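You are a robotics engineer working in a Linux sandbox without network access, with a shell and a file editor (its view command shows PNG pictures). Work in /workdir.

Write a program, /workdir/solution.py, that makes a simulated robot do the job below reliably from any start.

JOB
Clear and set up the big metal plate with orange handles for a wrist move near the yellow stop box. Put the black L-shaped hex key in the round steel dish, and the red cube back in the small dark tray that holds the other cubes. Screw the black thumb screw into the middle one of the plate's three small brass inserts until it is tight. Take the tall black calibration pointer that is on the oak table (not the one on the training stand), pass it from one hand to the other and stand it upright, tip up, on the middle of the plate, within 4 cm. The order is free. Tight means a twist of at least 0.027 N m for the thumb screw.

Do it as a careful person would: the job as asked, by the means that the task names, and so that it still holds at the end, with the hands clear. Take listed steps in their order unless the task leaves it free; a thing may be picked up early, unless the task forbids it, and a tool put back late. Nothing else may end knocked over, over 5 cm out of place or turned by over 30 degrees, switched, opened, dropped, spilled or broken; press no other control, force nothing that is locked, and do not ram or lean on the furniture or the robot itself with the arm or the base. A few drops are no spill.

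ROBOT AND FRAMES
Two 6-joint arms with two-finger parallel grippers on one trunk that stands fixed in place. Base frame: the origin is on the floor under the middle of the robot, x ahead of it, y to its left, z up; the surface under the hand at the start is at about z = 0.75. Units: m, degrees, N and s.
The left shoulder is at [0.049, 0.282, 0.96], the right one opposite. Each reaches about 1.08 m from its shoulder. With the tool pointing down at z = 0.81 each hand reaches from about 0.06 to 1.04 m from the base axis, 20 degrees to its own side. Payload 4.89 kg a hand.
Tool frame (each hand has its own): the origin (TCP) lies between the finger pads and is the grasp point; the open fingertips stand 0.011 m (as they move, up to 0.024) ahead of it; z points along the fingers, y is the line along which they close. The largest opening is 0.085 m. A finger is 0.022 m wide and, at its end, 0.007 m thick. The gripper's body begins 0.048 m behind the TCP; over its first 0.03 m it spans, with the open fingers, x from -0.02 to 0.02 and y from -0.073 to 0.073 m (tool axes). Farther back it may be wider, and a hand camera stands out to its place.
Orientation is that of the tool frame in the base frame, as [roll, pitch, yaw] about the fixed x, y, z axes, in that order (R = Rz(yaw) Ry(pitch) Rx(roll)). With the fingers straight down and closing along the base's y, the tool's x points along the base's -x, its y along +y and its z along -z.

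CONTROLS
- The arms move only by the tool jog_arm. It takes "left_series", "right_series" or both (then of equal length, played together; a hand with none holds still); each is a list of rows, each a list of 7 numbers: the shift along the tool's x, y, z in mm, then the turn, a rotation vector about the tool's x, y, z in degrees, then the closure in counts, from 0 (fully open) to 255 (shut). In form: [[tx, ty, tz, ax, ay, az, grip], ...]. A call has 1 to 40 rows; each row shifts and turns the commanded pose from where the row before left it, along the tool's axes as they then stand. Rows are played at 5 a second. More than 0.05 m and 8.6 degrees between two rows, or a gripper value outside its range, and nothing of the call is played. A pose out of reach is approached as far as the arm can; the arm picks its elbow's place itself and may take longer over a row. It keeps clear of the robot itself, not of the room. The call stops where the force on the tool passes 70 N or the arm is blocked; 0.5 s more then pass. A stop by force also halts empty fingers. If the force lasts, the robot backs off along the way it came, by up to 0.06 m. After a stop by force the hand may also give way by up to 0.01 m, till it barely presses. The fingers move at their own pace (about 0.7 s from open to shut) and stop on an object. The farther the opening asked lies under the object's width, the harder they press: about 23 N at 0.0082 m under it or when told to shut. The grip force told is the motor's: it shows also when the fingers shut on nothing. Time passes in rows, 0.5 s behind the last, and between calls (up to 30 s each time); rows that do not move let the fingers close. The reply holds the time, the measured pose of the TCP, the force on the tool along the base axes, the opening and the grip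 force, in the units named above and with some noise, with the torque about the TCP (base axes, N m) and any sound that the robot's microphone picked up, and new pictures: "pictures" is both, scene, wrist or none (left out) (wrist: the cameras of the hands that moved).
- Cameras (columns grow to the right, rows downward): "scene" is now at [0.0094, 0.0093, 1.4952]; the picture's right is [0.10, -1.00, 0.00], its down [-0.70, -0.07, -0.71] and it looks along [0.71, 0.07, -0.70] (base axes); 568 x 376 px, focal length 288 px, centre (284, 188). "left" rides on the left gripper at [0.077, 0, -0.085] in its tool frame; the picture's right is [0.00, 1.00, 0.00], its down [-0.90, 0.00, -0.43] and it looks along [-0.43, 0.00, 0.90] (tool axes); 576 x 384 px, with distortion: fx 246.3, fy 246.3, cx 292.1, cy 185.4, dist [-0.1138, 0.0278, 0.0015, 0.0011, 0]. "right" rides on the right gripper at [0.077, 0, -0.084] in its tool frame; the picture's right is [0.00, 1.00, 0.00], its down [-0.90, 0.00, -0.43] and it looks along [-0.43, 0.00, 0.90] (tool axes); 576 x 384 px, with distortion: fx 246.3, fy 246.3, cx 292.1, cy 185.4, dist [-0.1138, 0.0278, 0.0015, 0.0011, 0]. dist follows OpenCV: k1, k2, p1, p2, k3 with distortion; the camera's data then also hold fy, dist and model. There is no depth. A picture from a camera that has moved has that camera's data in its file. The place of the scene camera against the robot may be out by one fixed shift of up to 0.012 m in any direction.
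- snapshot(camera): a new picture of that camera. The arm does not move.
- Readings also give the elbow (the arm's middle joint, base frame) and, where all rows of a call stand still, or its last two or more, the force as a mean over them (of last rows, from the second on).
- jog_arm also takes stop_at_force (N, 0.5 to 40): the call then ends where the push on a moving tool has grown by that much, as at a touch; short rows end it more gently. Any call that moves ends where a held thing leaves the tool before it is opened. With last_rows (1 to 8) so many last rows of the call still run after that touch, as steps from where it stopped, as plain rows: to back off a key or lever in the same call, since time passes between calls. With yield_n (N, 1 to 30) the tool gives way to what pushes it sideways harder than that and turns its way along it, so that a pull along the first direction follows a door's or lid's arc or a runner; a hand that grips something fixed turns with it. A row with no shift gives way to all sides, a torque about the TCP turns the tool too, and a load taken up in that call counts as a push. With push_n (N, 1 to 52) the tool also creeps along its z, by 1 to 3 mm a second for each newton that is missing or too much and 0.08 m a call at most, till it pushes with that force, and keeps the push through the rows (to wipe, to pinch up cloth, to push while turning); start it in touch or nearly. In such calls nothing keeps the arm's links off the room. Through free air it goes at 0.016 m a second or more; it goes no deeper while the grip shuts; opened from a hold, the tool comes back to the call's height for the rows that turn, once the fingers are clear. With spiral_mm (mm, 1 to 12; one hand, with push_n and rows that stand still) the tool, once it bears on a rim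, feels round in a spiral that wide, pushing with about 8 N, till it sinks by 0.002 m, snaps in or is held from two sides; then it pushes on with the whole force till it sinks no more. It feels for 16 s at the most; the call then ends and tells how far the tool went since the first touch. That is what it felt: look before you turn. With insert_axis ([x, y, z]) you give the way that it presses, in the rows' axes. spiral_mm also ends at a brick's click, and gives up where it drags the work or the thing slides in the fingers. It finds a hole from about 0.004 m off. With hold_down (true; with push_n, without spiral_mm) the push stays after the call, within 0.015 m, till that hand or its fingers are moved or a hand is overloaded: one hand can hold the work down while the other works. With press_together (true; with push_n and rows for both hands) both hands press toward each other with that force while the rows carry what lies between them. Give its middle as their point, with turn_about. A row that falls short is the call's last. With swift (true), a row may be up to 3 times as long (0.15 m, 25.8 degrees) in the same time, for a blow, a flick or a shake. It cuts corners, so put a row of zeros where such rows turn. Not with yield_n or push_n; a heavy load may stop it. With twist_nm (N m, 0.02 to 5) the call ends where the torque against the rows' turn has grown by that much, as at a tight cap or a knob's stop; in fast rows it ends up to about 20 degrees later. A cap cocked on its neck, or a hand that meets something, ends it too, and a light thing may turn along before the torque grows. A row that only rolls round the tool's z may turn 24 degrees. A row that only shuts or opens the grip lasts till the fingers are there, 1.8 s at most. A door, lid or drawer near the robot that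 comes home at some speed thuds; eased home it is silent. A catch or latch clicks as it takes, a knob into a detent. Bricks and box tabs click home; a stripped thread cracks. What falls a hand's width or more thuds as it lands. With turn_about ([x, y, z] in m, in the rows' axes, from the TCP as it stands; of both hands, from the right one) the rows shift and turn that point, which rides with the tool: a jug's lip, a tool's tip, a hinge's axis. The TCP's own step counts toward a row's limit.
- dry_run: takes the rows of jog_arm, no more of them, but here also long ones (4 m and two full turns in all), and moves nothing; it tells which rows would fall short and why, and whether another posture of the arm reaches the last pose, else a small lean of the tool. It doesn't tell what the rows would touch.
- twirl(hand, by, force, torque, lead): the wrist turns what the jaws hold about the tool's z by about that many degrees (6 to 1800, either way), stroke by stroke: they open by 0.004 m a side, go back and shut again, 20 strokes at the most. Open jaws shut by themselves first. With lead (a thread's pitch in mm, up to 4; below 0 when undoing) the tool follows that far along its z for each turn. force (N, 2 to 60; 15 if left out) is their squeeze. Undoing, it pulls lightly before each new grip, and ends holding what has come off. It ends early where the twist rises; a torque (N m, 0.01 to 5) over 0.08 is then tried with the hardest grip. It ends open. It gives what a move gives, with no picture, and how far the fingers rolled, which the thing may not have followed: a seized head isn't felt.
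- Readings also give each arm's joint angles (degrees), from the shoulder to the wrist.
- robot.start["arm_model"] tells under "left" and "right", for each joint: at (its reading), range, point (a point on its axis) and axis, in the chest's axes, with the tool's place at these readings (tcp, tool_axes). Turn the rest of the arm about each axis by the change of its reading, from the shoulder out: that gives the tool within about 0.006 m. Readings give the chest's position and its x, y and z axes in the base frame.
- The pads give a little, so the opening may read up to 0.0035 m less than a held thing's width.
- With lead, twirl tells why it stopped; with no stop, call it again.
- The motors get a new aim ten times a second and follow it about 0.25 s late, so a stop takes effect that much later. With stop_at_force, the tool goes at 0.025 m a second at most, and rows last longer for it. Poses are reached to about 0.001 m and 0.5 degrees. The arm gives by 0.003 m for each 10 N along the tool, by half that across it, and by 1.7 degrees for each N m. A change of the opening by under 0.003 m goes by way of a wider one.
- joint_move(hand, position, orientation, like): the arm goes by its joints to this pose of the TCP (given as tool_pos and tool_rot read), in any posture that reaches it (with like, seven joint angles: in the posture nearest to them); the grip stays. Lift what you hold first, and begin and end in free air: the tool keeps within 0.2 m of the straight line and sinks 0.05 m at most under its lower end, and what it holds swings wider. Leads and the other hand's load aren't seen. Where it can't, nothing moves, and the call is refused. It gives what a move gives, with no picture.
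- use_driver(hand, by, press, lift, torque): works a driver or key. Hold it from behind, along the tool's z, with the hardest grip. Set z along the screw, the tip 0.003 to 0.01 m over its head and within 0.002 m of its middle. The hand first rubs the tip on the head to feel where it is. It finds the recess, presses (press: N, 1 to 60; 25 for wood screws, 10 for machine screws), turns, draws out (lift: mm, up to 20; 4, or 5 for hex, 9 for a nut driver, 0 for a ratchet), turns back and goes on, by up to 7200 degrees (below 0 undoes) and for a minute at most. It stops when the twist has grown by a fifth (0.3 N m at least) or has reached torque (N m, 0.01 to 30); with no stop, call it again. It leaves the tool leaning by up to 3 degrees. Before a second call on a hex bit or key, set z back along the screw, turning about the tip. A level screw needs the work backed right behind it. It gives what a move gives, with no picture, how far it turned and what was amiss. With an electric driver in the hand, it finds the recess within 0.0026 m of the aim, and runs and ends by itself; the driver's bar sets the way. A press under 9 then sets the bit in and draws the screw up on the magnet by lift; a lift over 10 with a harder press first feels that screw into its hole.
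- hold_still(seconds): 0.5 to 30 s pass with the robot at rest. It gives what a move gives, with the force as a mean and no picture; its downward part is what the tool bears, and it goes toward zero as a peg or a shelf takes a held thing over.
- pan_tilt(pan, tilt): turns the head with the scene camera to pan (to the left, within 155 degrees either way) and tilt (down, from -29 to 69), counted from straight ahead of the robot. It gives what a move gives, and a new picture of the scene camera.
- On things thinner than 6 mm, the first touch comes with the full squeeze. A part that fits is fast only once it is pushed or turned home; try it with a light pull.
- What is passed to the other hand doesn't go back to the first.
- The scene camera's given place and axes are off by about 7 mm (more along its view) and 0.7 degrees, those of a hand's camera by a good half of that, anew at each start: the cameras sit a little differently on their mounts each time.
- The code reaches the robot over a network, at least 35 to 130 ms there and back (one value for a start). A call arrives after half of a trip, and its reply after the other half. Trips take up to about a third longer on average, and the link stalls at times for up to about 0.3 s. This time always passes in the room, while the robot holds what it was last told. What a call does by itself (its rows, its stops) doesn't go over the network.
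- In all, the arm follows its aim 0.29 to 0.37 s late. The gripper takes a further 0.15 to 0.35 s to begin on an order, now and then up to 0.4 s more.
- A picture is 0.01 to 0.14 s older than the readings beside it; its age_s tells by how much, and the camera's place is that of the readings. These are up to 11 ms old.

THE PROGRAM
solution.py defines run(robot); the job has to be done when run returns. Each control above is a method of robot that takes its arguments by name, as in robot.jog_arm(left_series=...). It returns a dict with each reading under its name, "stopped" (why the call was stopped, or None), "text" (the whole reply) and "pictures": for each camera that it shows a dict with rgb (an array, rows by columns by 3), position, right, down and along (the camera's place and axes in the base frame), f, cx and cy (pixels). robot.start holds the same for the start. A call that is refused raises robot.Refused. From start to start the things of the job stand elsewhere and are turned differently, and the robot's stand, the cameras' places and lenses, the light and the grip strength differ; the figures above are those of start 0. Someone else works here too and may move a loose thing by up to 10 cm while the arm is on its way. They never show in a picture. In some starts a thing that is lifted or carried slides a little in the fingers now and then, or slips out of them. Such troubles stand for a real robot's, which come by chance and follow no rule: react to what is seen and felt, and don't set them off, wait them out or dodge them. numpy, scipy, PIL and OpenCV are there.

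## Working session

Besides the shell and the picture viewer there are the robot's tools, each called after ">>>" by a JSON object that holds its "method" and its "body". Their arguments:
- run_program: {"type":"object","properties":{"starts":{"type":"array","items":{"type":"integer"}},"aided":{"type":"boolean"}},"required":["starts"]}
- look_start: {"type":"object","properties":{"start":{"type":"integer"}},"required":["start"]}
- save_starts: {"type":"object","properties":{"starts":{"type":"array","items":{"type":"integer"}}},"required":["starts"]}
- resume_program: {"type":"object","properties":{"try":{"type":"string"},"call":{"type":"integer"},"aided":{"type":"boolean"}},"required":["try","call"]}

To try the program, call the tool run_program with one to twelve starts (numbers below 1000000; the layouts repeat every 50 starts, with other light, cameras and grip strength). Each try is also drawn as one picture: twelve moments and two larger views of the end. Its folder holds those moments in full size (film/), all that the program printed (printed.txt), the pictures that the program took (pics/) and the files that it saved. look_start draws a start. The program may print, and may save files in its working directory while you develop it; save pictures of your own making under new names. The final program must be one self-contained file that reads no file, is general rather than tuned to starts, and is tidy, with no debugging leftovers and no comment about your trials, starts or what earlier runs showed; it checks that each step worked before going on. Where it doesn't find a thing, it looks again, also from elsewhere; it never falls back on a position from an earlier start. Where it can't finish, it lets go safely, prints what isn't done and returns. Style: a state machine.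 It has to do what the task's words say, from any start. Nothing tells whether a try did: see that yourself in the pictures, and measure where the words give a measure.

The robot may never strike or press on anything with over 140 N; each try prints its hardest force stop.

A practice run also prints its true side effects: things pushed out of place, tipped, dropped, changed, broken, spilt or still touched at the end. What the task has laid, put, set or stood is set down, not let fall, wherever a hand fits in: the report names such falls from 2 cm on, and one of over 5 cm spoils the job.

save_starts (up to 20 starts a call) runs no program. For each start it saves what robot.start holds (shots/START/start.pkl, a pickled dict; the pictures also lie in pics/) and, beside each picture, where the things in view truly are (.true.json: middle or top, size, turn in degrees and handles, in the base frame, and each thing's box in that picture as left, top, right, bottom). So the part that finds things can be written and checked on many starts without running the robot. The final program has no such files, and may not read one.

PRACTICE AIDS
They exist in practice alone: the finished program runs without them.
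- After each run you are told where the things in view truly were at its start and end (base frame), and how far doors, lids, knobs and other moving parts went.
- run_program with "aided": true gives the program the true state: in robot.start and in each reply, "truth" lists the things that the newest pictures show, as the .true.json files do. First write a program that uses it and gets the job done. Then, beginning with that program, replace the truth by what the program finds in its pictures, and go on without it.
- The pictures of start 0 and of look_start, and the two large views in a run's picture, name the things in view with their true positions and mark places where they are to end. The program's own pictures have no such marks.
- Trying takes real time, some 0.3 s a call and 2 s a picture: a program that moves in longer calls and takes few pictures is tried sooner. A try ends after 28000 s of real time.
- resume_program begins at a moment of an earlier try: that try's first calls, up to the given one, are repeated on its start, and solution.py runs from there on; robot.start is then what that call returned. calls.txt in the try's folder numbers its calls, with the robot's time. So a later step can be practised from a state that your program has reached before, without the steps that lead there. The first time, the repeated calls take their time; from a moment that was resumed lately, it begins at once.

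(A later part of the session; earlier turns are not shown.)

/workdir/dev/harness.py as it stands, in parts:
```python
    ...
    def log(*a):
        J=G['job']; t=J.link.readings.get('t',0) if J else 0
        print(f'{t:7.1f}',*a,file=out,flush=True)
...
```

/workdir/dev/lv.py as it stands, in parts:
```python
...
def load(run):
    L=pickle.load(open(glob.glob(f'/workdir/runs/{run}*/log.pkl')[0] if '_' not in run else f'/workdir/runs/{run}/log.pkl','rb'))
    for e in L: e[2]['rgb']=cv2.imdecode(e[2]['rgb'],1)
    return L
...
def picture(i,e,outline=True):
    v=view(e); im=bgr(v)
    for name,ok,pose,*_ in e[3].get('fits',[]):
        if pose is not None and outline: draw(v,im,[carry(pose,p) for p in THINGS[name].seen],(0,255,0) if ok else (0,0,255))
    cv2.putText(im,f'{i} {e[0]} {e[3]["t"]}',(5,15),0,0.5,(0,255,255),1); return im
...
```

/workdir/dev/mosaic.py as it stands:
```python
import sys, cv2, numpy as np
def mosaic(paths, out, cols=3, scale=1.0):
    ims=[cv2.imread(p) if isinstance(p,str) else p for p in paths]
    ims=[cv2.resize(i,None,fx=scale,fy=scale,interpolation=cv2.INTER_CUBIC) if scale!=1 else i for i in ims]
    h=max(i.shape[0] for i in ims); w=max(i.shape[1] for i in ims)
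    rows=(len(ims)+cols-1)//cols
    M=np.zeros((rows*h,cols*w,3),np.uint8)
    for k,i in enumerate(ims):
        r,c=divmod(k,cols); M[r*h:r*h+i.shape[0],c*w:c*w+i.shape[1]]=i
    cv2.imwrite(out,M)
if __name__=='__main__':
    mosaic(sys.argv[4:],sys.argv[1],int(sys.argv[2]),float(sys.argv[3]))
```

>>> {"method": "run_program", "body": {"starts": [0,1,2,3,4,5], "aided": true}}

```text
start 0: the program ran to its end; ended at 445 s after 217 calls; force stops 0; side effects: none; picture: runs/012_start0/film.png
truly, at the start (base frame, m): hex key middle [0.87, -0.13, 0.784], turned -90.0 degrees; parts dish top [0.511, -0.045, 0.764], turned -87.0 degrees; red practice cube middle [0.85, 0.04, 0.797], turned -90.0 degrees; cube tray top [0.562, 0.235, 0.752], turned -90.0 degrees; calibration pointer middle [0.381, -0.161, 0.818], turned -130.0 degrees; fixture plate middle [0.907, 0.04, 0.785], turned -90.0 degrees; yellow box stop release knob middle [0.735, 0.247, 0.874], turned to -0.0 degrees (shut 0.0, open 40.0); yellow stop box middle [0.735, 0.254, 0.823], turned -90.0 degrees; black practice cube middle [0.581, 0.235, 0.768], turned -89.0 degrees; yellow practice cube middle [0.581, 0.273, 0.768], turned -91.0 degrees; blue practice cube middle [0.543, 0.235, 0.768], turned -90.0 degrees; green practice cube middle [0.543, 0.197, 0.768], turned -88.0 degrees; cube tray middle [0.562, 0.235, 0.758], turned -90.0 degrees; thumb screw middle [0.45, 0.07, 0.764], turned -90.0 degrees; steel parts dish middle [0.511, -0.045, 0.771], turned -87.0 degrees
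truly, at the end (base frame, m): hex key middle [0.509, -0.047, 0.766], turned -86.0 degrees; parts dish top [0.511, -0.045, 0.764], turned -87.0 degrees; red practice cube middle [0.579, 0.196, 0.768], turned -90.0 degrees; cube tray top [0.562, 0.235, 0.752], turned -90.0 degrees; calibration pointer middle [0.906, 0.042, 0.85], turned -138.0 degrees; fixture plate middle [0.907, 0.04, 0.785], turned -90.0 degrees; turntable power switch middle [0.352, -0.8, 0.823], turned to 0.0 degrees (shut 0.0, open 60.0); turntable mode switch middle [0.352, -0.855, 0.823], turned to 0.0 degrees (shut 0.0, open 60.0)
truly, parts that move: yellow box stop release knob turns from 0 (shut) to 40 (open) degrees: -0 at the start, -0 to -0 on the way, -0 at the end; yellow box stop button slides from 0 (shut) to 5 (open) mm: -0 at the start, -0 to -0 on the way, -0 at the end; turntable power switch turns from 0 (shut) to 60 (open) degrees: 0 at the start, 0 to 0 on the way, 0 at the end; turntable mode switch turns from 0 (shut) to 60 (open) degrees: 0 at the start, 0 to 0 on the way, 0 at the end
PLACE: the pointer slipped out of the left hand
All done.

start 1: the program ran to its end; ended at 637 s after 334 calls; force stops 1, the hardest at 70 N; side effects: hex key was dropped, not set down; hex key was let fall 11 cm into its place; picture: runs/012_start1/film.png
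truly, at the start (base frame, m): hex key middle [0.87, -0.13, 0.784], turned -90.0 degrees; parts dish top [0.463, -0.125, 0.764], turned -84.0 degrees; red practice cube middle [0.85, 0.04, 0.797], turned -90.0 degrees; cube tray top [0.562, 0.235, 0.752], turned -90.0 degrees; calibration pointer middle [0.317, -0.061, 0.818], turned -116.0 degrees; fixture plate middle [0.907, 0.04, 0.785], turned -90.0 degrees; yellow box stop release knob middle [0.735, 0.247, 0.874], turned to -0.0 degrees (shut 0.0, open 40.0); blue practice cube middle [0.543, 0.235, 0.768], turned -90.0 degrees; green practice cube middle [0.543, 0.197, 0.768], turned -88.0 degrees; black practice cube middle [0.581, 0.235, 0.768], turned -89.0 degrees; yellow practice cube middle [0.581, 0.273, 0.768], turned -91.0 degrees; cube tray middle [0.562, 0.235, 0.758], turned -90.0 degrees; steel parts dish middle [0.463, -0.125, 0.771], turned -84.0 degrees; yellow stop box middle [0.735, 0.254, 0.823], turned -90.0 degrees; thumb screw middle [0.45, 0.07, 0.764], turned -90.0 degrees
truly, at the end (base frame, m): hex key middle [0.461, -0.124, 0.766], turned 178.0 degrees; parts dish top [0.463, -0.125, 0.764], turned -84.0 degrees; red practice cube middle [0.579, 0.195, 0.768], turned -90.0 degrees; cube tray top [0.562, 0.235, 0.752], turned -90.0 degrees; calibration pointer middle [0.905, 0.04, 0.85], turned 150.0 degrees; fixture plate middle [0.907, 0.04, 0.785], turned -90.0 degrees; turntable power switch middle [0.352, -0.8, 0.823], turned to 0.0 degrees (shut 0.0, open 60.0); turntable mode switch middle [0.352, -0.855, 0.823], turned to 0.0 degrees (shut 0.0, open 60.0)
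truly, parts that move: yellow box stop release knob turns from 0 (shut) to 40 (open) degrees: -0 at the start, -0 to -0 on the way, -0 at the end; yellow box stop button slides from 0 (shut) to 5 (open) mm: -0 at the start, -0 to -0 on the way, -0 at the end; mouse wheel turns from 0 (shut) to 360 (open) degrees: -0 at the start, -0 to -0 on the way, -0 at the end; turntable power switch turns from 0 (shut) to 60 (open) degrees: 0 at the start, 0 to 0 on the way, 0 at the end; turntable mode switch turns from 0 (shut) to 60 (open) degrees: 0 at the start, 0 to 0 on the way, 0 at the end
PLACE: the hex key slipped out of the right hand
RECOVER: the right hand fell short: stopped in row 3 (right hand): the held thing left the tool; the commanded pose is now the measured one
PICK: the hex key slipped out of the right hand
PLACE: the pointer slipped out of the left hand
PLACE: the pointer slipped out of the left hand
PICK: the right hand fell short: stopped in row 1 (right hand): the held thing left the tool; the commanded pose is now the measured one
All done.

start 2: the program ran to its end; ended at 435 s after 212 calls; force stops 0; side effects: none; picture: runs/012_start2/film.png
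truly, at the start (base frame, m): hex key middle [0.92, -0.08, 0.784], turned -90.0 degrees; parts dish top [0.579, -0.323, 0.764], turned 34.0 degrees; red practice cube middle [0.9, 0.09, 0.797], turned -90.0 degrees; cube tray top [0.612, 0.285, 0.752], turned -90.0 degrees; calibration pointer middle [0.476, -0.007, 0.818], turned 24.0 degrees; fixture plate middle [0.957, 0.09, 0.785], turned -90.0 degrees; steel parts dish middle [0.579, -0.323, 0.771], turned 34.0 degrees; thumb screw middle [0.5, 0.12, 0.764], turned -90.0 degrees; green practice cube middle [0.593, 0.247, 0.768], turned -88.0 degrees; yellow box stop release knob middle [0.785, 0.296, 0.874], turned to -0.0 degrees (shut 0.0, open 40.0); blue practice cube middle [0.593, 0.285, 0.768], turned -90.0 degrees; black practice cube middle [0.631, 0.285, 0.768], turned -89.0 degrees; cube tray middle [0.612, 0.285, 0.758], turned -90.0 degrees; yellow practice cube middle [0.631, 0.323, 0.768], turned -91.0 degrees; yellow stop box middle [0.785, 0.304, 0.823], turned -90.0 degrees
truly, at the end (base frame, m): hex key middle [0.578, -0.324, 0.766], turned -55.0 degrees; parts dish top [0.579, -0.323, 0.764], turned 34.0 degrees; red practice cube middle [0.594, 0.325, 0.768], turned -91.0 degrees; cube tray top [0.612, 0.285, 0.752], turned -90.0 degrees; calibration pointer middle [0.957, 0.09, 0.85], turned 68.0 degrees; fixture plate middle [0.957, 0.09, 0.785], turned -90.0 degrees; turntable power switch middle [0.402, -0.75, 0.823], turned to 0.0 degrees (shut 0.0, open 60.0); turntable mode switch middle [0.402, -0.805, 0.823], turned to 0.0 degrees (shut 0.0, open 60.0); steel parts dish middle [0.579, -0.323, 0.771], turned 34.0 degrees; turntable speed switch middle [0.402, -0.86, 0.823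], turned to 0.0 degrees (shut 0.0, open 60.0)
truly, parts that move: yellow box stop release knob turns from 0 (shut) to 40 (open) degrees: -0 at the start, -0 to -0 on the way, -0 at the end; turntable power switch turns from 0 (shut) to 60 (open) degrees: 0 at the start, 0 to 0 on the way, 0 at the end; turntable mode switch turns from 0 (shut) to 60 (open) degrees: 0 at the start, 0 to 0 on the way, 0 at the end; turntable speed switch turns from 0 (shut) to 60 (open) degrees: 0 at the start, 0 to 0 on the way, 0 at the end; yellow box stop button slides from 0 (shut) to 5 (open) mm: -0 at the start, -0 to -0 on the way, -0 at the end; mouse wheel turns from 0 (shut) to 360 (open) degrees: -0 at the start, -0 to -0 on the way, -0 at the end
PICK: the hex key is no longer where it was
All done.

start 3: the program ran to its end; ended at 438 s after 214 calls; force stops 0; side effects: none; picture: runs/012_start3/film.png
truly, at the start (base frame, m): hex key middle [0.87, -0.13, 0.784], turned -90.0 degrees; parts dish top [0.495, -0.263, 0.764], turned -34.0 degrees; red practice cube middle [0.85, 0.04, 0.797], turned -90.0 degrees; cube tray top [0.562, 0.235, 0.752], turned -90.0 degrees; calibration pointer middle [0.355, -0.032, 0.818], turned -41.0 degrees; fixture plate middle [0.907, 0.04, 0.785], turned -90.0 degrees; steel parts dish middle [0.495, -0.263, 0.771], turned -34.0 degrees; yellow box stop release knob middle [0.735, 0.247, 0.874], turned to -0.0 degrees (shut 0.0, open 40.0); green practice cube middle [0.543, 0.197, 0.768], turned -88.0 degrees; blue practice cube middle [0.543, 0.235, 0.768], turned -90.0 degrees; black practice cube middle [0.581, 0.235, 0.768], turned -89.0 degrees; yellow practice cube middle [0.581, 0.273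, 0.768], turned -91.0 degrees; cube tray middle [0.562, 0.235, 0.758], turned -90.0 degrees; yellow stop box middle [0.735, 0.254, 0.823], turned -90.0 degrees; thumb screw middle [0.45, 0.07, 0.764], turned -90.0 degrees
truly, at the end (base frame, m): hex key middle [0.493, -0.263, 0.766], turned -119.0 degrees; parts dish top [0.495, -0.263, 0.764], turned -34.0 degrees; red practice cube middle [0.579, 0.196, 0.768], turned -90.0 degrees; cube tray top [0.562, 0.235, 0.752], turned -90.0 degrees; calibration pointer middle [0.908, 0.043, 0.85], turned 55.0 degrees; fixture plate middle [0.907, 0.04, 0.785], turned -90.0 degrees; turntable power switch middle [0.352, -0.8, 0.823], turned to 0.0 degrees (shut 0.0, open 60.0); turntable mode switch middle [0.352, -0.855, 0.823], turned to 0.0 degrees (shut 0.0, open 60.0); steel parts dish middle [0.495, -0.263, 0.771], turned -34.0 degrees
truly, parts that move: yellow box stop release knob turns from 0 (shut) to 40 (open) degrees: -0 at the start, -0 to -0 on the way, -0 at the end; yellow box stop button slides from 0 (shut) to 5 (open) mm: -0 at the start, -0 to -0 on the way, -0 at the end; mouse wheel turns from 0 (shut) to 360 (open) degrees: -0 at the start, -0 to -0 on the way, -0 at the end; turntable power switch turns from 0 (shut) to 60 (open) degrees: 0 at the start, 0 to 0 on the way, 0 at the end; turntable mode switch turns from 0 (shut) to 60 (open) degrees: 0 at the start, 0 to 0 on the way, 0 at the end
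SEAT: the thumb screw slipped out of the left hand
All done.

start 4: the program ran to its end; ended at 384 s after 194 calls; force stops 0; side effects: none; picture: runs/012_start4/film.png
truly, at the start (base frame, m): hex key middle [0.82, -0.18, 0.784], turned -90.0 degrees; parts dish top [0.343, -0.368, 0.764], turned -25.0 degrees; red practice cube middle [0.8, -0.01, 0.797], turned -90.0 degrees; cube tray top [0.512, 0.185, 0.752], turned -90.0 degrees; calibration pointer middle [0.454, -0.148, 0.818], turned 32.0 degrees; fixture plate middle [0.857, -0.01, 0.785], turned -90.0 degrees; yellow box stop release knob middle [0.685, 0.197, 0.874], turned to -0.0 degrees (shut 0.0, open 40.0); yellow stop box middle [0.685, 0.204, 0.823], turned -90.0 degrees; black practice cube middle [0.531, 0.185, 0.768], turned -89.0 degrees; yellow practice cube middle [0.531, 0.223, 0.768], turned -91.0 degrees; blue practice cube middle [0.493, 0.185, 0.768], turned -90.0 degrees; green practice cube middle [0.493, 0.147, 0.768], turned -88.0 degrees; cube tray middle [0.512, 0.185, 0.758], turned -90.0 degrees; thumb screw middle [0.4, 0.02, 0.764], turned -90.0 degrees; steel parts dish middle [0.343, -0.368, 0.771], turned -25.0 degrees
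truly, at the end (base frame, m): hex key middle [0.344, -0.366, 0.766], turned 119.0 degrees; parts dish top [0.343, -0.368, 0.764], turned -25.0 degrees; red practice cube middle [0.53, 0.146, 0.768], turned -91.0 degrees; cube tray top [0.512, 0.185, 0.752], turned -90.0 degrees; calibration pointer middle [0.856, -0.011, 0.85], turned -83.0 degrees; fixture plate middle [0.857, -0.01, 0.785], turned -90.0 degrees; steel parts dish middle [0.343, -0.368, 0.771], turned -25.0 degrees; turntable power switch middle [0.302, -0.85, 0.823], turned to 0.0 degrees (shut 0.0, open 60.0)
truly, parts that move: yellow box stop release knob turns from 0 (shut) to 40 (open) degrees: -0 at the start, -0 to -0 on the way, -0 at the end; yellow box stop button slides from 0 (shut) to 5 (open) mm: -0 at the start, -0 to -0 on the way, -0 at the end; mouse wheel turns from 0 (shut) to 360 (open) degrees: -0 at the start, -0 to -0 on the way, -0 at the end; turntable power switch turns from 0 (shut) to 60 (open) degrees: 0 at the start, 0 to 0 on the way, 0 at the end
All done.

start 5: the program ran to its end; ended at 407 s after 199 calls; force stops 0; side effects: none; picture: runs/012_start5/film.png
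truly, at the start (base frame, m): hex key middle [0.92, -0.08, 0.784], turned -90.0 degrees; parts dish top [0.376, -0.129, 0.764], turned -46.0 degrees; red practice cube middle [0.9, 0.09, 0.797], turned -90.0 degrees; cube tray top [0.612, 0.285, 0.752], turned -90.0 degrees; calibration pointer middle [0.52, 0.188, 0.818], turned 87.0 degrees; fixture plate middle [0.957, 0.09, 0.785], turned -90.0 degrees; yellow box stop release knob middle [0.785, 0.297, 0.874], turned to -0.0 degrees (shut 0.0, open 40.0); blue practice cube middle [0.593, 0.285, 0.768], turned -90.0 degrees; steel parts dish middle [0.376, -0.129, 0.771], turned -46.0 degrees; green practice cube middle [0.593, 0.247, 0.768], turned -88.0 degrees; black practice cube middle [0.631, 0.285, 0.768], turned -89.0 degrees; yellow practice cube middle [0.631, 0.323, 0.768], turned -91.0 degrees; yellow stop box middle [0.785, 0.304, 0.823], turned -90.0 degrees; cube tray middle [0.612, 0.285, 0.758], turned -90.0 degrees; thumb screw middle [0.5, 0.12, 0.764], turned -90.0 degrees
truly, at the end (base frame, m): hex key middle [0.375, -0.13, 0.766], turned -102.0 degrees; parts dish top [0.376, -0.129, 0.764], turned -46.0 degrees; red practice cube middle [0.632, 0.247, 0.768], turned -90.0 degrees; cube tray top [0.612, 0.285, 0.752], turned -90.0 degrees; calibration pointer middle [0.956, 0.094, 0.85], turned 10.0 degrees; fixture plate middle [0.957, 0.09, 0.785], turned -90.0 degrees; turntable power switch middle [0.402, -0.75, 0.823], turned to 0.0 degrees (shut 0.0, open 60.0); turntable mode switch middle [0.402, -0.805, 0.823], turned to 0.0 degrees (shut 0.0, open 60.0); turntable speed switch middle [0.402, -0.86, 0.823], turned to 0.0 degrees (shut 0.0, open 60.0)
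truly, parts that move: yellow box stop release knob turns from 0 (shut) to 40 (open) degrees: -0 at the start, -0 to -0 on the way, -0 at the end; turntable mode switch turns from 0 (shut) to 60 (open) degrees: 0 at the start, 0 to 0 on the way, 0 at the end; yellow box stop button slides from 0 (shut) to 5 (open) mm: -0 at the start, -0 to -0 on the way, -0 at the end; turntable power switch turns from 0 (shut) to 60 (open) degrees: 0 at the start, 0 to 0 on the way, 0 at the end; turntable speed switch turns from 0 (shut) to 60 (open) degrees: 0 at the start, 0 to 0 on the way, 0 at the end
PICK: the red cube is no longer where it was
All done.
```

```bash
cd /workdir; cat > dev/lg.sh <<'EOF'
#!/bin/bash
# lg.sh run t0 t1 [all]
f=$(ls /workdir/runs/$1*/log.txt | head -1); [ -f /workdir/runs/$1/log.txt ] && f=/workdir/runs/$1/log.txt
if [ -n "$4" ]; then awk -v a=$2 -v b=$3 '$1>=a && $1<=b' $f | sed 's/jog_arm //; s/  */ /g; s/stop_at_force/saf/' | cut -c1-${W:-170}
else awk -v a=$2 -v b=$3 '$1>=a && $1<=b' $f | grep -v -E "jog_arm|STATE CHOOSE|slots|pan_tilt" | sed 's/  */ /g' | cut -c1-${W:-150}; fi
EOF
chmod +x dev/lg.sh; dev/lg.sh 012_start1 120 640 | grep -E "STATE|SETBACK|lower|inspect|NO" | tr '\n' '|' | sed 's/STATE //g'; echo; grep -n "STOP" runs/012_start1/log.txt | cut -c1-260
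```

```text
 132.1 PLACE hex key| 151.3 SETBACK place the hex key slipped out of the right hand| 151.3 RECOVER hex key| 152.3 SETBACK recover the right hand fell short: stopped in row 3 (right hand): the held thing left the tool; the commanded pose is now the measured | 152.3 RECOVER hex key| 152.3 FIND hex key| 158.0 PICK hex key| 188.9 SETBACK pick the hex key slipped out of the right hand| 188.9 RECOVER hex key| 188.9 FIND red cube| 199.1 PICK red cube| 225.8 PLACE red cube| 241.3 lower -> 0.006893208516617344| 246.1 FIND red cube| 251.9 FIND pointer| 255.9 PICK pointer| 284.9 HAND_OVER pointer| 295.2 inspect pointer 0.76 held_at [ 0. -0. 0.0376] axis [-0.0074 0.0143 0.9999] at [0.3992 0.0009 0.8908] yaw -60 upright err [ 0.2 -0.1 2.8]| 319.7 PLACE pointer| 325.6 SETBACK place the pointer slipped out of the left hand| 325.6 RECOVER pointer| 325.6 FIND pointer| 332.0 PICK pointer| 354.0 PLACE pointer| 359.4 SETBACK place the pointer slipped out of the left hand| 359.4 RECOVER pointer| 359.4 FIND pointer| 365.6 PICK pointer| 387.6 PLACE pointer| 402.3 lower -> 0.003114701410073417| 406.7 FIND pointer| 413.5 FIND thumb screw| 418.2 PICK thumb screw| 444.1 SEAT thumb screw| 457.8 lower -> -0.0003044141994840155| 472.9 FIND hex key| 478.8 PICK hex key| 500.7 SETBACK pick the right hand fell short: stopped in row 1 (right hand): the held thing left the tool; the commanded pose is now the measured one| 500.7 RECOVER hex key| 502.5 FIND hex key| 511.1 PICK hex key| 533.3 PLACE hex key| 533.3 SET_ASIDE hex key| 550.1 lower -> 0.00019999999999997797| 554.3 FIND hex key| 560.4 PICK hex key| 585.8 PLACE hex key| 603.4 lower -> 0.00019795678088863067| 607.8 FIND hex key| 613.0 FIND red cube| 620.5 FIND hex key| 626.9 FIND pointer| 632.0 FINISH pointer|
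77:  124.1     jog_arm r 8 {'stop_at_force': 3} [ 0.8553 -0.1371  0.8059 89.9    -0.    ] w 0.0218 F [-0.4, 0.2, -0.3] STOP stopped in row 5 (right hand): the force on the tool changed by as much as was asked; the commanded pose now lies on the row's line, as 
94:  148.7     jog_arm r 15 {'stop_at_force': 3} [ 0.4455 -0.1276  0.7924 74.4    -0.    ] w 0.0 F [-1.5, -0.2, 5.4] STOP stopped in row 11 (right hand): the force on the tool passed its limit at 70 N (the readings are from after the stop); the commanded pose 
98:  152.3     jog_arm r 3  [ 0.4451 -0.1291  0.8057 76.     -0.    ] w 0.0 F [0.8, -0.9, -0.1] STOP stopped in row 3 (right hand): the held thing left the tool; the commanded pose is now the measured one  
120:  171.2     jog_arm r 8 {'stop_at_force': 3} [  0.4459  -0.1274   0.7899  73.9    -11.9   ] w 0.021 F [0.1, 0.4, 0.9] STOP stopped in row 6 (right hand): the force on the tool changed by as much as was asked; the commanded pose now lies on the row's line, 
126:  186.4     jog_arm r 3  [  0.4435  -0.1276   0.8424  73.9203 -11.7   ] w 0.0 F [-0.4, -0.2, -0.4] STOP stopped in row 3 (right hand): the held thing left the tool; the commanded pose is now the measured one  
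167:  241.3     jog_arm l 15 {'stop_at_force': 3} [ 0.578   0.1948  0.8005  0.1    -0.    ] w 0.0301 F [0.0, -0.3, 0.8] STOP stopped in row 9 (left hand): the force on the tool changed by as much as was asked; the commanded pose now lies on the row's line, as 
225:  323.0     jog_arm l 23  [  0.6272   0.0187   0.98   -65.9677  42.0007] w 0.0002 F [0.5, -0.1, -0.7] STOP stopped in row 12 (left hand): the held thing left the tool; the commanded pose is now the measured one  
256:  356.8     jog_arm l 20  [  0.5965   0.0604   0.9973 -47.2333  41.8002] w 0.0003 F [-1.8, 0.1, 1.0] STOP stopped in row 9 (left hand): the held thing left the tool; the commanded pose is now the measured one  
292:  402.3     jog_arm l 15 {'stop_at_force': 3} [  0.9061   0.0395   0.8855 -20.3     42.    ] w 0.0139 F [0.1, -0.5, 0.8] STOP stopped in row 11 (left hand): the force on the tool changed by as much as was asked; the commanded pose now lies on the row's lin
331:  457.8     jog_arm l 28 {'stop_at_force': 3} [  0.7294  -0.0233   0.8195 -39.6007   0.2   ] w 0.024 F [0.8, 0.8, 1.3] STOP stopped in row 21 (left hand): the force on the tool changed by as much as was asked; the commanded pose now lies on the row's line,
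333:  461.5     jog_arm l 3 {'push_n': 5, 'spiral_mm': 4} [  0.7295  -0.0233   0.8195 -39.6003   0.1   ] w 0.024 F [-0.1, 1.0, 1.6] STOP stopped in row 3 (left hand): it sank and bears again, or is held from two sides; the commanded pose is now the measured on
362:  496.7     jog_arm r 8 {'stop_at_force': 3} [ 0.4456 -0.1218  0.788  55.0009 -0.5   ] w 0.0219 F [1.5, -0.6, 0.9] STOP stopped in row 5 (right hand): the force on the tool changed by as much as was asked; the commanded pose now lies on the row's line, as 
365:  500.7     jog_arm r 1  [ 0.4466 -0.1207  0.7883 55.1005 -0.3   ] w 0.0065 F [-0.2, 0.8, 0.9] STOP stopped in row 1 (right hand): the held thing left the tool; the commanded pose is now the measured one  
391:  525.8     jog_arm r 8 {'stop_at_force': 3} [   0.4735   -0.1293    0.7881 -232.5       0.    ] w 0.022 F [0.1, 1.1, 0.4] STOP stopped in row 5 (right hand): the force on the tool changed by as much as was asked; the commanded pose now lies on the row's l
408:  550.1     jog_arm r 15 {'stop_at_force': 3} [ 0.5208  0.0157  0.7742 89.8997  0.1   ] w 0.0052 F [1.1, 0.3, 0.7] STOP stopped in row 12 (right hand): the force on the tool changed by as much as was asked; the commanded pose now lies on the row's line, as
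433:  577.3     jog_arm r 8 {'stop_at_force': 3} [ 0.5595  0.0395  0.7739  0.8    -0.    ] w 0.0218 F [0.0, 1.0, 2.3] STOP stopped in row 5 (right hand): the force on the tool changed by as much as was asked; the commanded pose now lies on the row's line, as f
452:  603.4     jog_arm r 15 {'stop_at_force': 3} [ 0.4536 -0.1087  0.7881 -1.3    -0.    ] w 0.0064 F [0.9, 0.2, 0.3] STOP stopped in row 13 (right hand): the force on the tool changed by as much as was asked; the commanded pose now lies on the row's line, as
```

```bash
cd /workdir; W=200 dev/lg.sh 012_start1 104 200 all; W=150 dev/lg.sh 012_start1 474 512 all; cd dev; python3 lv.py 012_start1 3 0.9 20 21 22 23 24 25 26 27 28
```

```text
 105.5 r 11 [ 0.8401 -0.2025 0.9737 -117.0998 0.1 ] w 0.0851 F [-0.9, 0.4, -1.0] 
 106.5 r 1 [ 0.84 -0.2024 0.9739 -117.0998 0.1 ] w 0.0851 F [-1.6, 0.6, 0.3] pic#20 
 106.5 spot hex key OK 0.92 at [ 0.8697 -0.1303 0.7843] yaw -90 upright err [-0.3 -0.3 0.3] cpu 0.4
 106.5 STATE PICK hex key
 113.8 r 31 [ 0.8537 -0.1403 0.9155 89.9 -0. ] w 0.0218 F [-0.1, -0.1, -0.2] 
 114.8 r 1 [ 0.8537 -0.1403 0.9156 89.9 -0. ] w 0.0218 F [0.2, -0.2, -0.4] pic#21 
 114.8 track hex key OK 0.96 at [ 0.8701 -0.1302 0.7843] yaw -90 upright err [ 0.1 -0.2 0.3] cpu 0.0
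 116.3 r 4 [ 0.8565 -0.1411 0.8505 89.9 -0. ] w 0.0218 F [-0.6, 0.4, -0.1] 
 117.5 r 2 [ 0.8555 -0.1385 0.851 89.9 -0. ] w 0.0218 F [-0.1, -1.0, -0.4] 
 118.4 r 1 [ 0.8556 -0.1386 0.851 89.9 -0. ] w 0.0218 F [-0.1, -1.4, -0.4] pic#22 
 118.4 track hex key OK 0.96 at [ 0.87 -0.1303 0.7843] yaw -90 upright err [-0. -0.3 0.3] cpu 0.0
 121.6 r 12 {'saf': 3} [ 0.8549 -0.1374 0.8106 89.9 -0. ] w 0.0218 F [-0.3, -0.3, 0.3] 
 122.5 r 1 [ 0.8549 -0.1373 0.8107 89.9 -0. ] w 0.0218 F [-0.3, -0.5, 1.5] pic#23 
 122.5 track hex key OK 0.89 at [ 0.87 -0.1301 0.7843] yaw -90 upright err [-0. -0.1 0.3] cpu 0.0
 124.1 r 8 {'saf': 3} [ 0.8553 -0.1371 0.8059 89.9 -0. ] w 0.0218 F [-0.4, 0.2, -0.3] STOP stopped in row 5 (right hand): the force on the tool changed by as much as was asked; the commanded pose now 
 125.2 r 2 [ 0.8559 -0.1372 0.8059 89.9 -0. ] w 0.0218 F [-1.7, -0.9, 4.3] 
 127.4 r 1 [ 0.8564 -0.1371 0.8061 89.9 0. ] w 0.0068 F [-0.6, -0.4, 4.9] 
 128.3 r 1 [ 0.856 -0.1371 0.8061 89.9 0. ] w 0.0059 F [-2.8, 0.6, 4.6] 
 129.3 r 1 [ 0.8561 -0.1371 0.8061 89.9 0. ] w 0.0059 F [-1.2, 0.5, 4.6] 
 130.8 r 4 [ 0.8556 -0.1371 0.8197 89.9 0. ] w 0.0059 F [0.1, 0.0, -0.2] 
 132.1 r 3 [ 0.8551 -0.1372 0.8599 89.9 0. ] w 0.0059 F [0.5, -0.3, 0.0] 
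 132.1 STATE PLACE hex key
 137.2 r 20 [ 0.4444 -0.1305 0.8426 80.1 -0. ] w 0.0059 F [-0.8, 0.2, -0.1] 
 138.1 r 1 [ 0.4443 -0.1305 0.8427 80.1 -0. ] w 0.0059 F [-0.2, -0.3, -0.3] pic#24 
 138.1 track dish OK 0.97 at [ 0.4631 -0.1251 0.7498] yaw -5 upright err [ 0.1 -0.1 -21.2] cpu 0.0
 139.2 r 2 [ 0.4444 -0.1305 0.8426 77.4 -0. ] w 0.0059 F [-0.1, 0.3, -0.8] 
 140.4 r 2 [ 0.445 -0.1299 0.8425 77.4 -0. ] w 0.0059 F [-0.1, -0.1, 0.2] 
 143.9 r 14 {'saf': 3} [ 0.4451 -0.1298 0.8064 77.4 -0. ] w 0.0059 F [-0.5, 0.0, 0.6] 
 144.8 r 1 [ 0.4451 -0.1298 0.8065 77.4 -0. ] w 0.0059 F [0.1, -0.5, -0.1] pic#25 
 144.8 track dish OK 0.95 at [ 0.4629 -0.125 0.7498] yaw -8 upright err [ -0.1 -0. -21.2] cpu 0.0
 146.0 r 2 [ 0.4443 -0.129 0.8064 74.3 0. ] w 0.0059 F [0.4, 0.9, 0.1] 
 148.7 r 15 {'saf': 3} [ 0.4455 -0.1276 0.7924 74.4 -0. ] w 0.0 F [-1.5, -0.2, 5.4] STOP stopped in row 11 (right hand): the force on the tool passed its limit at 70 N (the readings are from after the
 151.3 hold_still r 0 {'seconds': 2} [ 0.4456 -0.1276 0.7924 74.3 0. ] w 0.0 F [-2.0, -0.8, 6.0] 
 151.3 SETBACK place the hex key slipped out of the right hand
 151.3 STATE RECOVER hex key
 152.3 r 3 [ 0.4451 -0.1291 0.8057 76. -0. ] w 0.0 F [0.8, -0.9, -0.1] STOP stopped in row 3 (right hand): the held thing left the tool; the commanded pose is now the measured one 
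 152.3 SETBACK recover the right hand fell short: stopped in row 3 (right hand): the held thing left the tool; the commanded pose is now the measured one
 152.3 STATE RECOVER hex key
 152.3 STATE CHOOSE hex key
 152.3 STATE FIND hex key
 154.8 r 8 [ 0.4687 -0.082 0.9597 81.1 -0. ] w 0.0848 F [0.1, 0.2, -0.2] 
 155.7 r 1 [ 0.4687 -0.082 0.9598 81. -0. ] w 0.0848 F [1.1, 0.8, 0.3] pic#26 
 155.7 spot dish OK 0.99 at [ 0.4629 -0.1256 0.7498] yaw -2 upright err [ -0.1 -0.6 -21.2] cpu 0.0
 157.1 r 3 [ 0.4728 -0.0788 0.9558 81. -0. ] w 0.0848 F [1.1, 0.4, -0.2] 
 158.0 r 1 [ 0.4728 -0.0788 0.9558 81. -0. ] w 0.0848 F [0.3, -0.4, -0.2] pic#27 
 158.0 spot hex key OK 0.97 at [ 0.4621 -0.1257 0.7663] yaw -106 upright err [-0.9 -0.7 0.3] cpu 0.8
 158.0 STATE PICK hex key
 160.7 r 5 [ 0.4501 -0.107 0.8963 73.9206 -11.9 ] w 0.021 F [-0.2, -0.6, 0.3] 
 161.7 r 1 [ 0.4502 -0.107 0.8964 73.9206 -11.9 ] w 0.021 F [0.0, -0.3, -0.3] pic#28 
 161.7 track hex key OK 0.96 at [ 0.4627 -0.1253 0.7663] yaw -106 upright err [-0.3 -0.3 0.3] cpu 0.0
 163.2 r 4 [ 0.4493 -0.1187 0.8325 73.9206 -11.9 ] w 0.021 F [1.0, 0.3, 0.1] 
 164.3 r 2 [ 0.4486 -0.1194 0.8335 73.9206 -11.9 ] w 0.021 F [1.0, 0.0, 0.3] 
 165.3 r 1 [ 0.4485 -0.1193 0.8334 73.9206 -11.9 ] w 0.021 F [-0.9, -1.0, 0.8] pic#29 
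 165.3 track hex key OK 0.97 at [ 0.4626 -0.1254 0.7663] yaw -106 upright err [-0.4 -0.4 0.3] cpu 0.0
 168.5 r 12 {'saf': 3} [ 0.4466 -0.1274 0.7954 73.9206 -11.9 ] w 0.021 F [0.3, -0.5, 0.6] 
 169.4 r 1 [ 0.4465 -0.1274 0.7955 73.9206 -11.9 ] w 0.021 F [1.5, 0.0, 0.1] pic#30 
 169.4 track hex key OK 0.95 at [ 0.4626 -0.1251 0.7663] yaw -106 upright err [-0.4 -0.1 0.3] cpu 0.0
 171.2 r 8 {'saf': 3} [ 0.4459 -0.1274 0.7899 73.9 -11.9 ] w 0.021 F [0.1, 0.4, 0.9] STOP stopped in row 6 (right hand): the force on the tool changed by as much as was asked; the commanded pose now l
 172.4 r 2 [ 0.4463 -0.1274 0.7899 73.9 -11.9 ] w 0.021 F [0.4, -0.3, 4.7] 
 174.8 r 1 [ 0.4464 -0.1271 0.7901 73.9 -11.8 ] w 0.0086 F [-1.2, -1.0, 3.1] 
 176.8 r 1 [ 0.4463 -0.1272 0.79 73.9204 -11.8 ] w 0.006 F [0.0, -0.5, 3.2] 
 182.5 r 1 [ 0.4463 -0.1272 0.79 73.9204 -11.8 ] w 0.006 F [-0.4, -0.1, 3.6] 
 184.0 r 4 [ 0.4457 -0.1271 0.8037 73.9 -11.8 ] w 0.0058 F [-0.2, -0.3, 0.2] 
 186.4 r 3 [ 0.4435 -0.1276 0.8424 73.9203 -11.7 ] w 0.0 F [-0.4, -0.2, -0.4] STOP stopped in row 3 (right hand): the held thing left the tool; the commanded pose is now the measured one 
 188.9 hold_still r 0 {'seconds': 2} [ 0.4435 -0.1276 0.8424 73.9203 -11.7 ] w 0.0 F [-0.2, 1.0, -0.4] 
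 188.9 SETBACK pick the hex key slipped out of the right hand
 188.9 STATE RECOVER hex key
 188.9 STATE CHOOSE hex key
 188.9 STATE FIND red cube
 193.7 r 20 [ 0.5959 0.2098 0.9515 -37.4002 -0.1 ] w 0.0847 F [-0.1, 0.6, -1.0] 
 194.7 r 1 [ 0.5959 0.2098 0.9515 -37.4002 -0.1 ] w 0.0847 F [0.3, -0.6, 0.6] pic#31 
 194.7 spot tray OK 0.99 at [0.5619 0.2353 0.7578] yaw -0 upright err [-0.1 0.3 -0.2] cpu 0.1
 194.7 slots [(0.75, [-0.019, -0.038]), (1.48, [-0.019, 0.0]), (0.09, [-0.019, 0.038]), (0.07, [0.019, -0.038]), (0.52, [0.019, 0.0]), (1.25, [0.019, 0.038])]
 198.2 r 12 [ 0.8254 -0.0499 0.9773 -104.7 -14.9 ] w 0.0847 F [0.1, -0.5, -0.2] 
 199.1 r 1 [ 0.8254 -0.0498 0.9773 -104.7 -14.8 ] w 0.0847 F [-0.5, -0.4, -0.8] pic#32 
 199.1 spot red cube OK 0.86 at [0.8502 0.0398 0.7968] yaw -270 upright err [ 0.2 -0.2 -0.2] cpu 0.0
 199.1 STATE PICK red cube
 475.5 l 9 [ 0.5066 -0.1336 0.9624 -8.6 -0. ] w 0.0848 F [-0.4, -0.1, 0.1] 
 476.4 l 1 [ 0.5068 -0.1335 0.9623 -8.6 -0. ] w 0.0848 F [-0.4, -0.1, 0.3] pic#60 
 476.4 spot dish OK 0.98 at [ 0.4626 -0.1251 0.7498] yaw -4 upright err [ -0.4 -0.1 -21.2] cpu 0.0
 477.9 l 3 [ 0.5097 -0.1293 0.9569 -8.6 -0. ] w 0.0848 F [0.2, -0.3, 0.9] 
 478.8 l 1 [ 0.5096 -0.1293 0.9569 -8.6 -0. ] w 0.0848 F [-0.1, 0.4, 0.6] pic#61 
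 478.8 spot hex key OK 0.93 at [ 0.4656 -0.1217 0.7663] yaw -125 upright err [-0.4 0.3 0.3] cpu 0.7
 478.8 STATE PICK hex key
 483.9 l 18 [ 0.3805 0.5197 1.102 0. -0. ] w 0.0848 F [0.2, -0.4, 0.4] 
 487.4 r 14 [ 0.444 -0.1258 0.9007 55.1009 -0.5 ] w 0.0219 F [0.0, 0.3, -0.2] 
 488.4 r 1 [ 0.444 -0.126 0.9008 55.0009 -0.5 ] w 0.0219 F [0.0, -1.0, 0.4] pic#62 
 488.4 track hex key OK 0.97 at [ 0.4665 -0.1215 0.7663] yaw -125 upright err [0.5 0.5 0.3] cpu 0.0
 489.9 r 4 [ 0.4441 -0.125 0.8349 55.0009 -0.5 ] w 0.0219 F [0.4, -0.9, 0.6] 
 490.9 r 1 [ 0.4441 -0.125 0.835 55.0009 -0.5 ] w 0.0219 F [-0.1, -0.7, -0.1] pic#63 
 490.9 track hex key OK 0.96 at [ 0.4664 -0.1218 0.7663] yaw -125 upright err [0.4 0.2 0.3] cpu 0.0
 494.1 r 12 {'saf': 3} [ 0.4452 -0.1226 0.7939 55.0009 -0.5 ] w 0.0219 F [-0.7, -0.1, -0.2] 
 495.0 r 1 [ 0.4452 -0.1226 0.7939 55.0009 -0.5 ] w 0.0219 F [-0.8, 0.3, 0.0] pic#64 
 495.0 track hex key OK 0.96 at [ 0.4663 -0.1216 0.7663] yaw -125 upright err [0.3 0.4 0.3] cpu 0.0
 496.7 r 8 {'saf': 3} [ 0.4456 -0.1218 0.788 55.0009 -0.5 ] w 0.0219 F [1.5, -0.6, 0.9] STOP stopped in row 5 (right hand): the force on the tool chan
 497.8 r 2 [ 0.4456 -0.1218 0.788 55.1009 -0.5 ] w 0.0219 F [-0.2, -1.3, 3.4] 
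 499.1 r 1 [ 0.4465 -0.1218 0.788 55.1007 -0.4 ] w 0.0078 F [0.7, -1.0, 3.0] 
 500.7 r 1 [ 0.4466 -0.1207 0.7883 55.1005 -0.3 ] w 0.0065 F [-0.2, 0.8, 0.9] STOP stopped in row 1 (right hand): the held thing left the tool; the co
 500.7 SETBACK pick the right hand fell short: stopped in row 1 (right hand): the held thing left the tool; the commanded pose is now the measured one
 500.7 STATE RECOVER hex key
 502.5 r 5 [ 0.4465 -0.1216 0.897 55.1005 -0.3 ] w 0.0065 F [-0.2, 1.1, 0.1] 
 502.5 STATE CHOOSE hex key
 502.5 STATE FIND hex key
 504.5 r 6 [ 0.5002 -0.1013 0.9618 36.3 -0. ] w 0.0851 F [-0.1, -0.3, 0.0] 
 505.4 r 1 [ 0.5001 -0.1012 0.9618 36.4 -0. ] w 0.0851 F [0.6, -0.5, 0.3] pic#65 
 505.4 spot dish OK 0.98 at [ 0.4627 -0.1257 0.7498] yaw -2 upright err [ -0.3 -0.7 -21.2] cpu 0.0
 506.8 r 3 [ 0.4804 -0.1169 0.9564 36.4 -0. ] w 0.0851 F [-0.5, -0.5, 0.4] 
 507.8 r 1 [ 0.4804 -0.1168 0.9564 35.9 0. ] w 0.0851 F [0.3, -0.4, 0.4] pic#66 
 507.8 spot hex key OK 0.86 at [ 0.5098 -0.1061 0.7663] yaw -157 upright err [ 2.8 2.9 -18.7] cpu 0.8
 510.1 r 4 [ 0.5154 -0.0845 0.9558 36.4 -0. ] w 0.0851 F [0.4, -0.4, -0.3] 
 511.1 r 1 [ 0.5154 -0.0845 0.9558 36.4 -0. ] w 0.0851 F [0.5, 0.4, -0.3] pic#67 
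 511.1 spot hex key OK 0.90 at [ 0.5102 -0.1069 0.7663] yaw -158 upright err [ 3.2 2.1 -18.7] cpu 0.6
 511.1 STATE PICK hex key
```

View /workdir/dev/m.png

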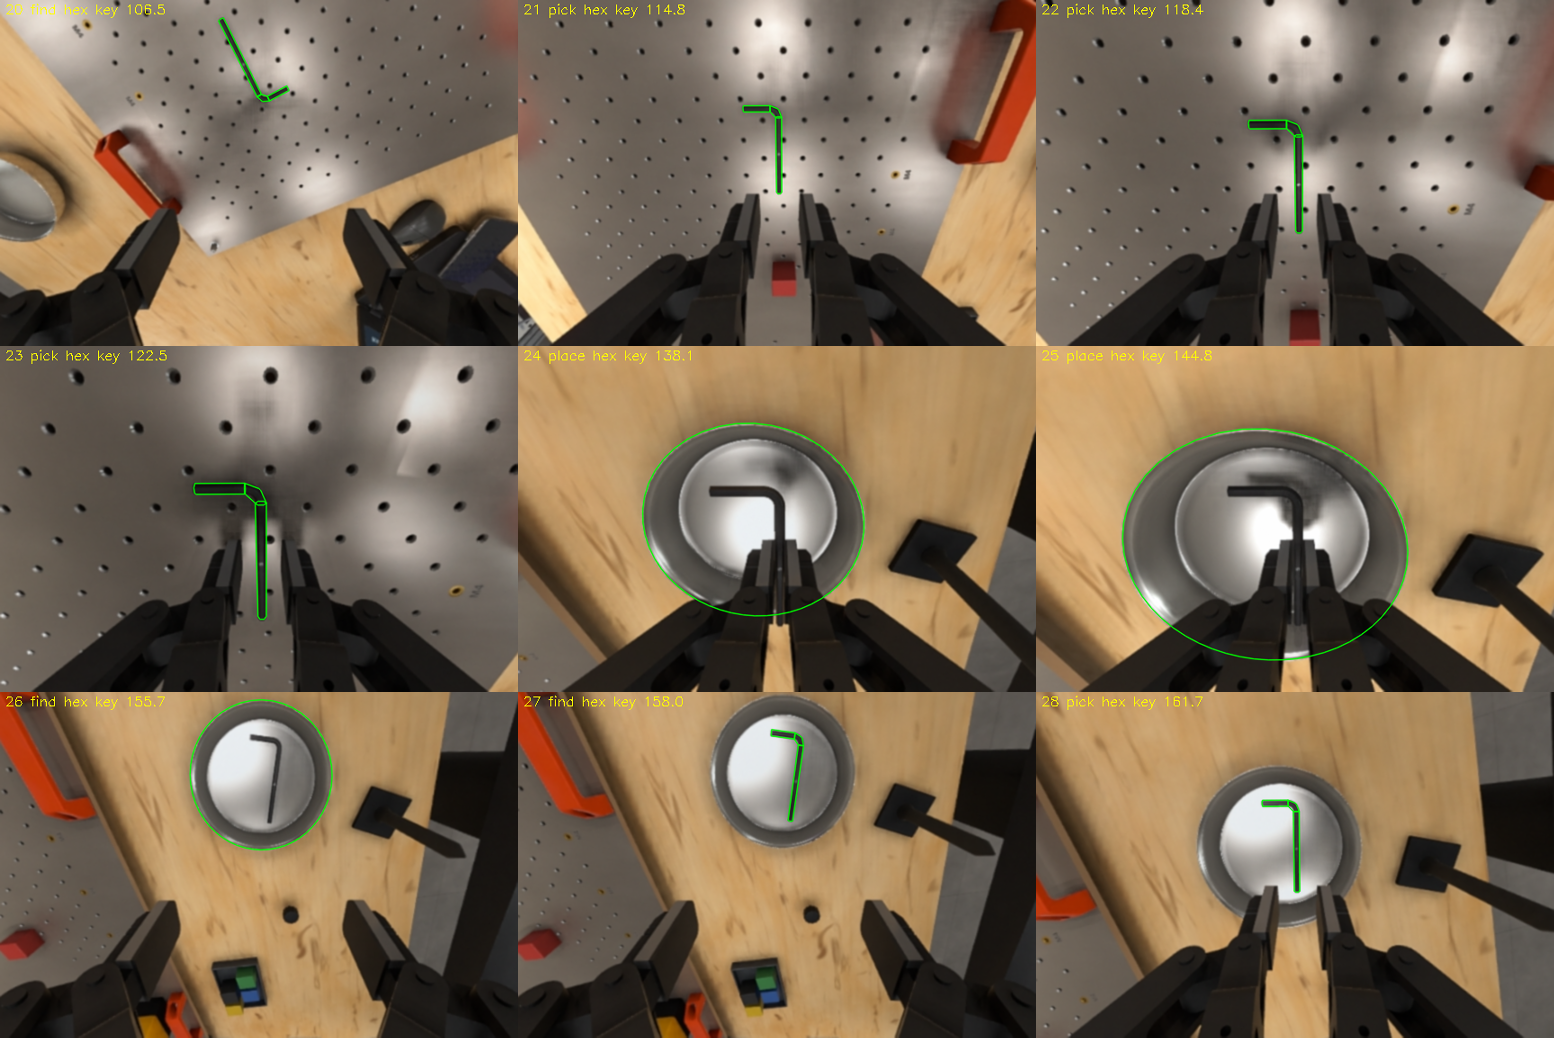

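```bash
cd /workdir; for r in 0 2 3 4 5; do echo "== $r"; grep -E "SETBACK|inspect|lower|NO " -A0 runs/012_start$r/log.txt | sed 's/  */ /g' | cut -c1-150; done; dev/lg.sh 012_start3 330 440; dev/lg.sh 012_start0 270 345 | grep -E "spot|track"; cat runs/012_start*/log.txt | grep -E " (spot|track) " | awk '{n=$3; i=4; if($3=="hex"||$3=="red"||$3=="thumb"){i=5}; k=$2" "n" "$i; s=$(i+1); if(!(k in mn)||s<mn[k])mn[k]=s; if(s>mx[k])mx[k]=s; c[k]++} END{for(k in c)print k,c[k],mn[k],mx[k]}' | sort
```

```text
== 0
 153.2 lower -> 0.00034303615668385135
--
 223.8 lower -> 0.007372815042686609
--
 269.6 inspect pointer 0.75 held_at [0.0003 0.001 0.0463] axis [0.007 0.0137 0.9999] at [ 0.4003 -0.1609 0.881 ] yaw 20 upright err [ 0.3 -1.9 2. ]
--
 301.2 SETBACK place the pointer slipped out of the left hand
--
 305.2 spot pointer NO 0.56 at [0.8596 0.0183 0.8502] yaw 0 upright err [111.6 40.3 0.2] cpu 0.4
--
 345.3 lower -> 0.005824528022180808
--
 401.4 lower -> 0.000495056784110548
== 2
 127.3 track hex key NO 0.07 at [ 0.9195 -0.0803 0.7842] yaw -90 upright err [59.5 2.7 0.2] cpu 0.0
 127.3 SETBACK pick the hex key is no longer where it was
--
 182.3 lower -> -0.00013057659306670022
--
 249.2 lower -> 0.0057800391574001075
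--
 293.3 inspect pointer 0.88 held_at [ 0. -0. 0.0387] axis [-0.0014 -0.001 1. ] at [0.4807 0.0005 0.8891] yaw -260 upright err [-0.3 -0.5 1.1]
--
 330.0 lower -> 0.007306976528476006
--
 382.8 lower -> 0.0022909724127259112
== 3
 150.7 lower -> 0.00019700782721965293
--
 211.8 lower -> 0.006297329553909048
--
 251.4 inspect pointer 0.55 held_at [-0.0001 0.0003 0.0397] axis [0.0031 0.007 1. ] at [ 0.3997 -0.0798 0.8889] yaw -200 upright err [-0.3 -0.8 0.9]
--
 291.1 lower -> 0.002397675978083935
--
 335.2 SETBACK seat the thumb screw slipped out of the left hand
--
 380.4 lower -> -0.0011472237236145322
== 4
 146.6 lower -> 0.00039999999999995595
--
 204.4 lower -> 0.007594298709830527
--
 247.2 inspect pointer 0.52 held_at [0.0002 0. 0.0402] axis [0.001 0.007 1. ] at [ 0.4802 -0.1603 0.8886] yaw -90 upright err [ 0.2 -0.3 -0.4]
--
 283.2 lower -> 0.00042536120486458273
--
 328.9 lower -> -0.000209089804553364
== 5
 158.8 lower -> 0.0011967824528760218
--
 191.5 track red cube NO 0.00 at [0.9006 0.0901 0.797 ] yaw -1 upright err [-53.4 -71.9 0. ] cpu 0.0
 191.5 SETBACK pick the red cube is no longer where it was
--
 235.6 lower -> 0.00744184247468449
--
 279.9 inspect pointer 0.83 held_at [-0.0004 0.0006 0.0384] axis [ 0. -0.001 1. ] at [0.4798 0.2399 0.8899] yaw -30 upright err [-0.2 0.9 0.9]
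--
 315.2 lower -> 0.0012836554728552496
--
 367.7 lower -> -0.00020963707450161184
 330.2 STATE SEAT thumb screw
 335.2 hold_still r 0 {'seconds': 2} [ 0.3796 -0.5177 1.1049 0.0007 -0.2 ] w 0.0853 F [-1.1, 0.0, -0.3] 
 335.2 SETBACK seat the thumb screw slipped out of the left hand
 335.2 STATE RECOVER thumb screw
 335.2 STATE FIND thumb screw
 337.9 spot thumb screw OK 0.98 at [ 0.607 -0.0065 0.7617] yaw -219 lying err [-0. -0.5 -0.3] cpu 0.1
 340.6 spot thumb screw OK 0.99 at [ 0.6072 -0.0068 0.7617] yaw -219 lying err [ 0.2 -0.8 -0.3] cpu 0.1
 340.6 STATE PICK thumb screw
 344.1 track thumb screw OK 0.97 at [ 0.6083 -0.0075 0.7617] yaw -218 lying err [ 1.3 -1.5 -0.3] cpu 0.0
 347.5 track thumb screw OK 0.98 at [ 0.6085 -0.0076 0.7617] yaw -220 lying err [ 1.5 -1.6 -0.3] cpu 0.0
 351.7 track thumb screw OK 0.93 at [ 0.6083 -0.0081 0.7617] yaw -223 lying err [ 1.3 -2.1 -0.3] cpu 0.0
 360.5 STATE SEAT thumb screw
 380.4 lower -> -0.0011472237236145322
 397.7 TEXT ['t: 397.7', "left joints allow a turn about the tool's z of: [10.0, -330.0]", 'the left tool went since the first touch: [-0.0002, 0.0007
 409.3 STATE FIND hex key
 418.9 spot dish OK 0.99 at [ 0.4952 -0.2632 0.75 ] yaw -0 upright err [ 0.2 -0.2 -21. ] cpu 0.0
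 421.2 spot hex key OK 0.91 at [ 0.493 -0.2637 0.7665] yaw -119 upright err [-0. -0.7 0.5] cpu 0.6
 421.2 STATE FIND red cube
 426.5 spot tray OK 0.93 at [0.562 0.2349 0.758 ] yaw -180 upright err [-0. -0.1 -0. ] cpu 0.1
 429.2 spot red cube OK 0.78 at [0.5794 0.1958 0.768 ] yaw 89 upright err [ 0.4 -0.2 -0. ] cpu 0.0
 429.2 STATE FIND pointer
 433.9 spot pointer OK 0.98 at [0.9082 0.0422 0.8505] yaw 55 upright err [ 0.2 -0.8 0.5] cpu 0.2
 433.9 STATE FINISH pointer
 438.3 END cpu 18.375025914
 305.2 spot pointer NO 0.56 at [0.8596 0.0183 0.8502] yaw 0 upright err [111.6 40.3 0.2] cpu 0.4
 308.1 spot pointer OK 0.91 at [ 0.7469 -0.0225 0.8502] yaw 34 upright err [-1.1 -0.5 0.2] cpu 0.6
 313.3 spot pointer OK 0.99 at [ 0.747 -0.0231 0.8502] yaw 33 upright err [-1. -1.1 0.2] cpu 0.4
 318.4 track pointer OK 0.98 at [ 0.7484 -0.0226 0.8502] yaw 33 upright err [ 0.4 -0.6 0.2] cpu 0.0
 323.4 track pointer OK 0.94 at [ 0.7484 -0.0228 0.8502] yaw 33 upright err [ 0.4 -0.8 0.2] cpu 0.0
 327.7 track pointer OK 0.90 at [ 0.7484 -0.0228 0.8502] yaw 33 upright err [ 0.4 -0.8 0.2] cpu 0.0
spot dish OK 35 0.75 1.00
spot hex OK 37 0.52 0.98
spot plate OK 6 0.61 0.81
spot pointer NO 1 0.56 0.56
spot pointer OK 36 0.77 1.00
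spot red OK 32 0.66 0.95
spot thumb OK 20 0.98 1.00
spot tray OK 31 0.80 0.99
track dish OK 14 0.79 0.99
track hex NO 1 0.07 0.07
track hex OK 32 0.44 0.97
track pointer OK 27 0.55 0.99
track red NO 1 0.00 
track red OK 19 0.77 0.95
track thumb OK 21 0.93 0.99
track tray OK 12 0.68 0.91
```

```bash
cd /workdir/dev; cat > t3.py <<'EOF'
from lv import *
ims=[]
for k in range(6):
    L=load(f'012_start{k}')
    for i,e in enumerate(L):
        if e[0].startswith('hand_over'): ims.append(picture(i,e))
mosaic(ims,'m.png',3,0.9)
EOF
python3 t3.py
```

```text
(no output)
```

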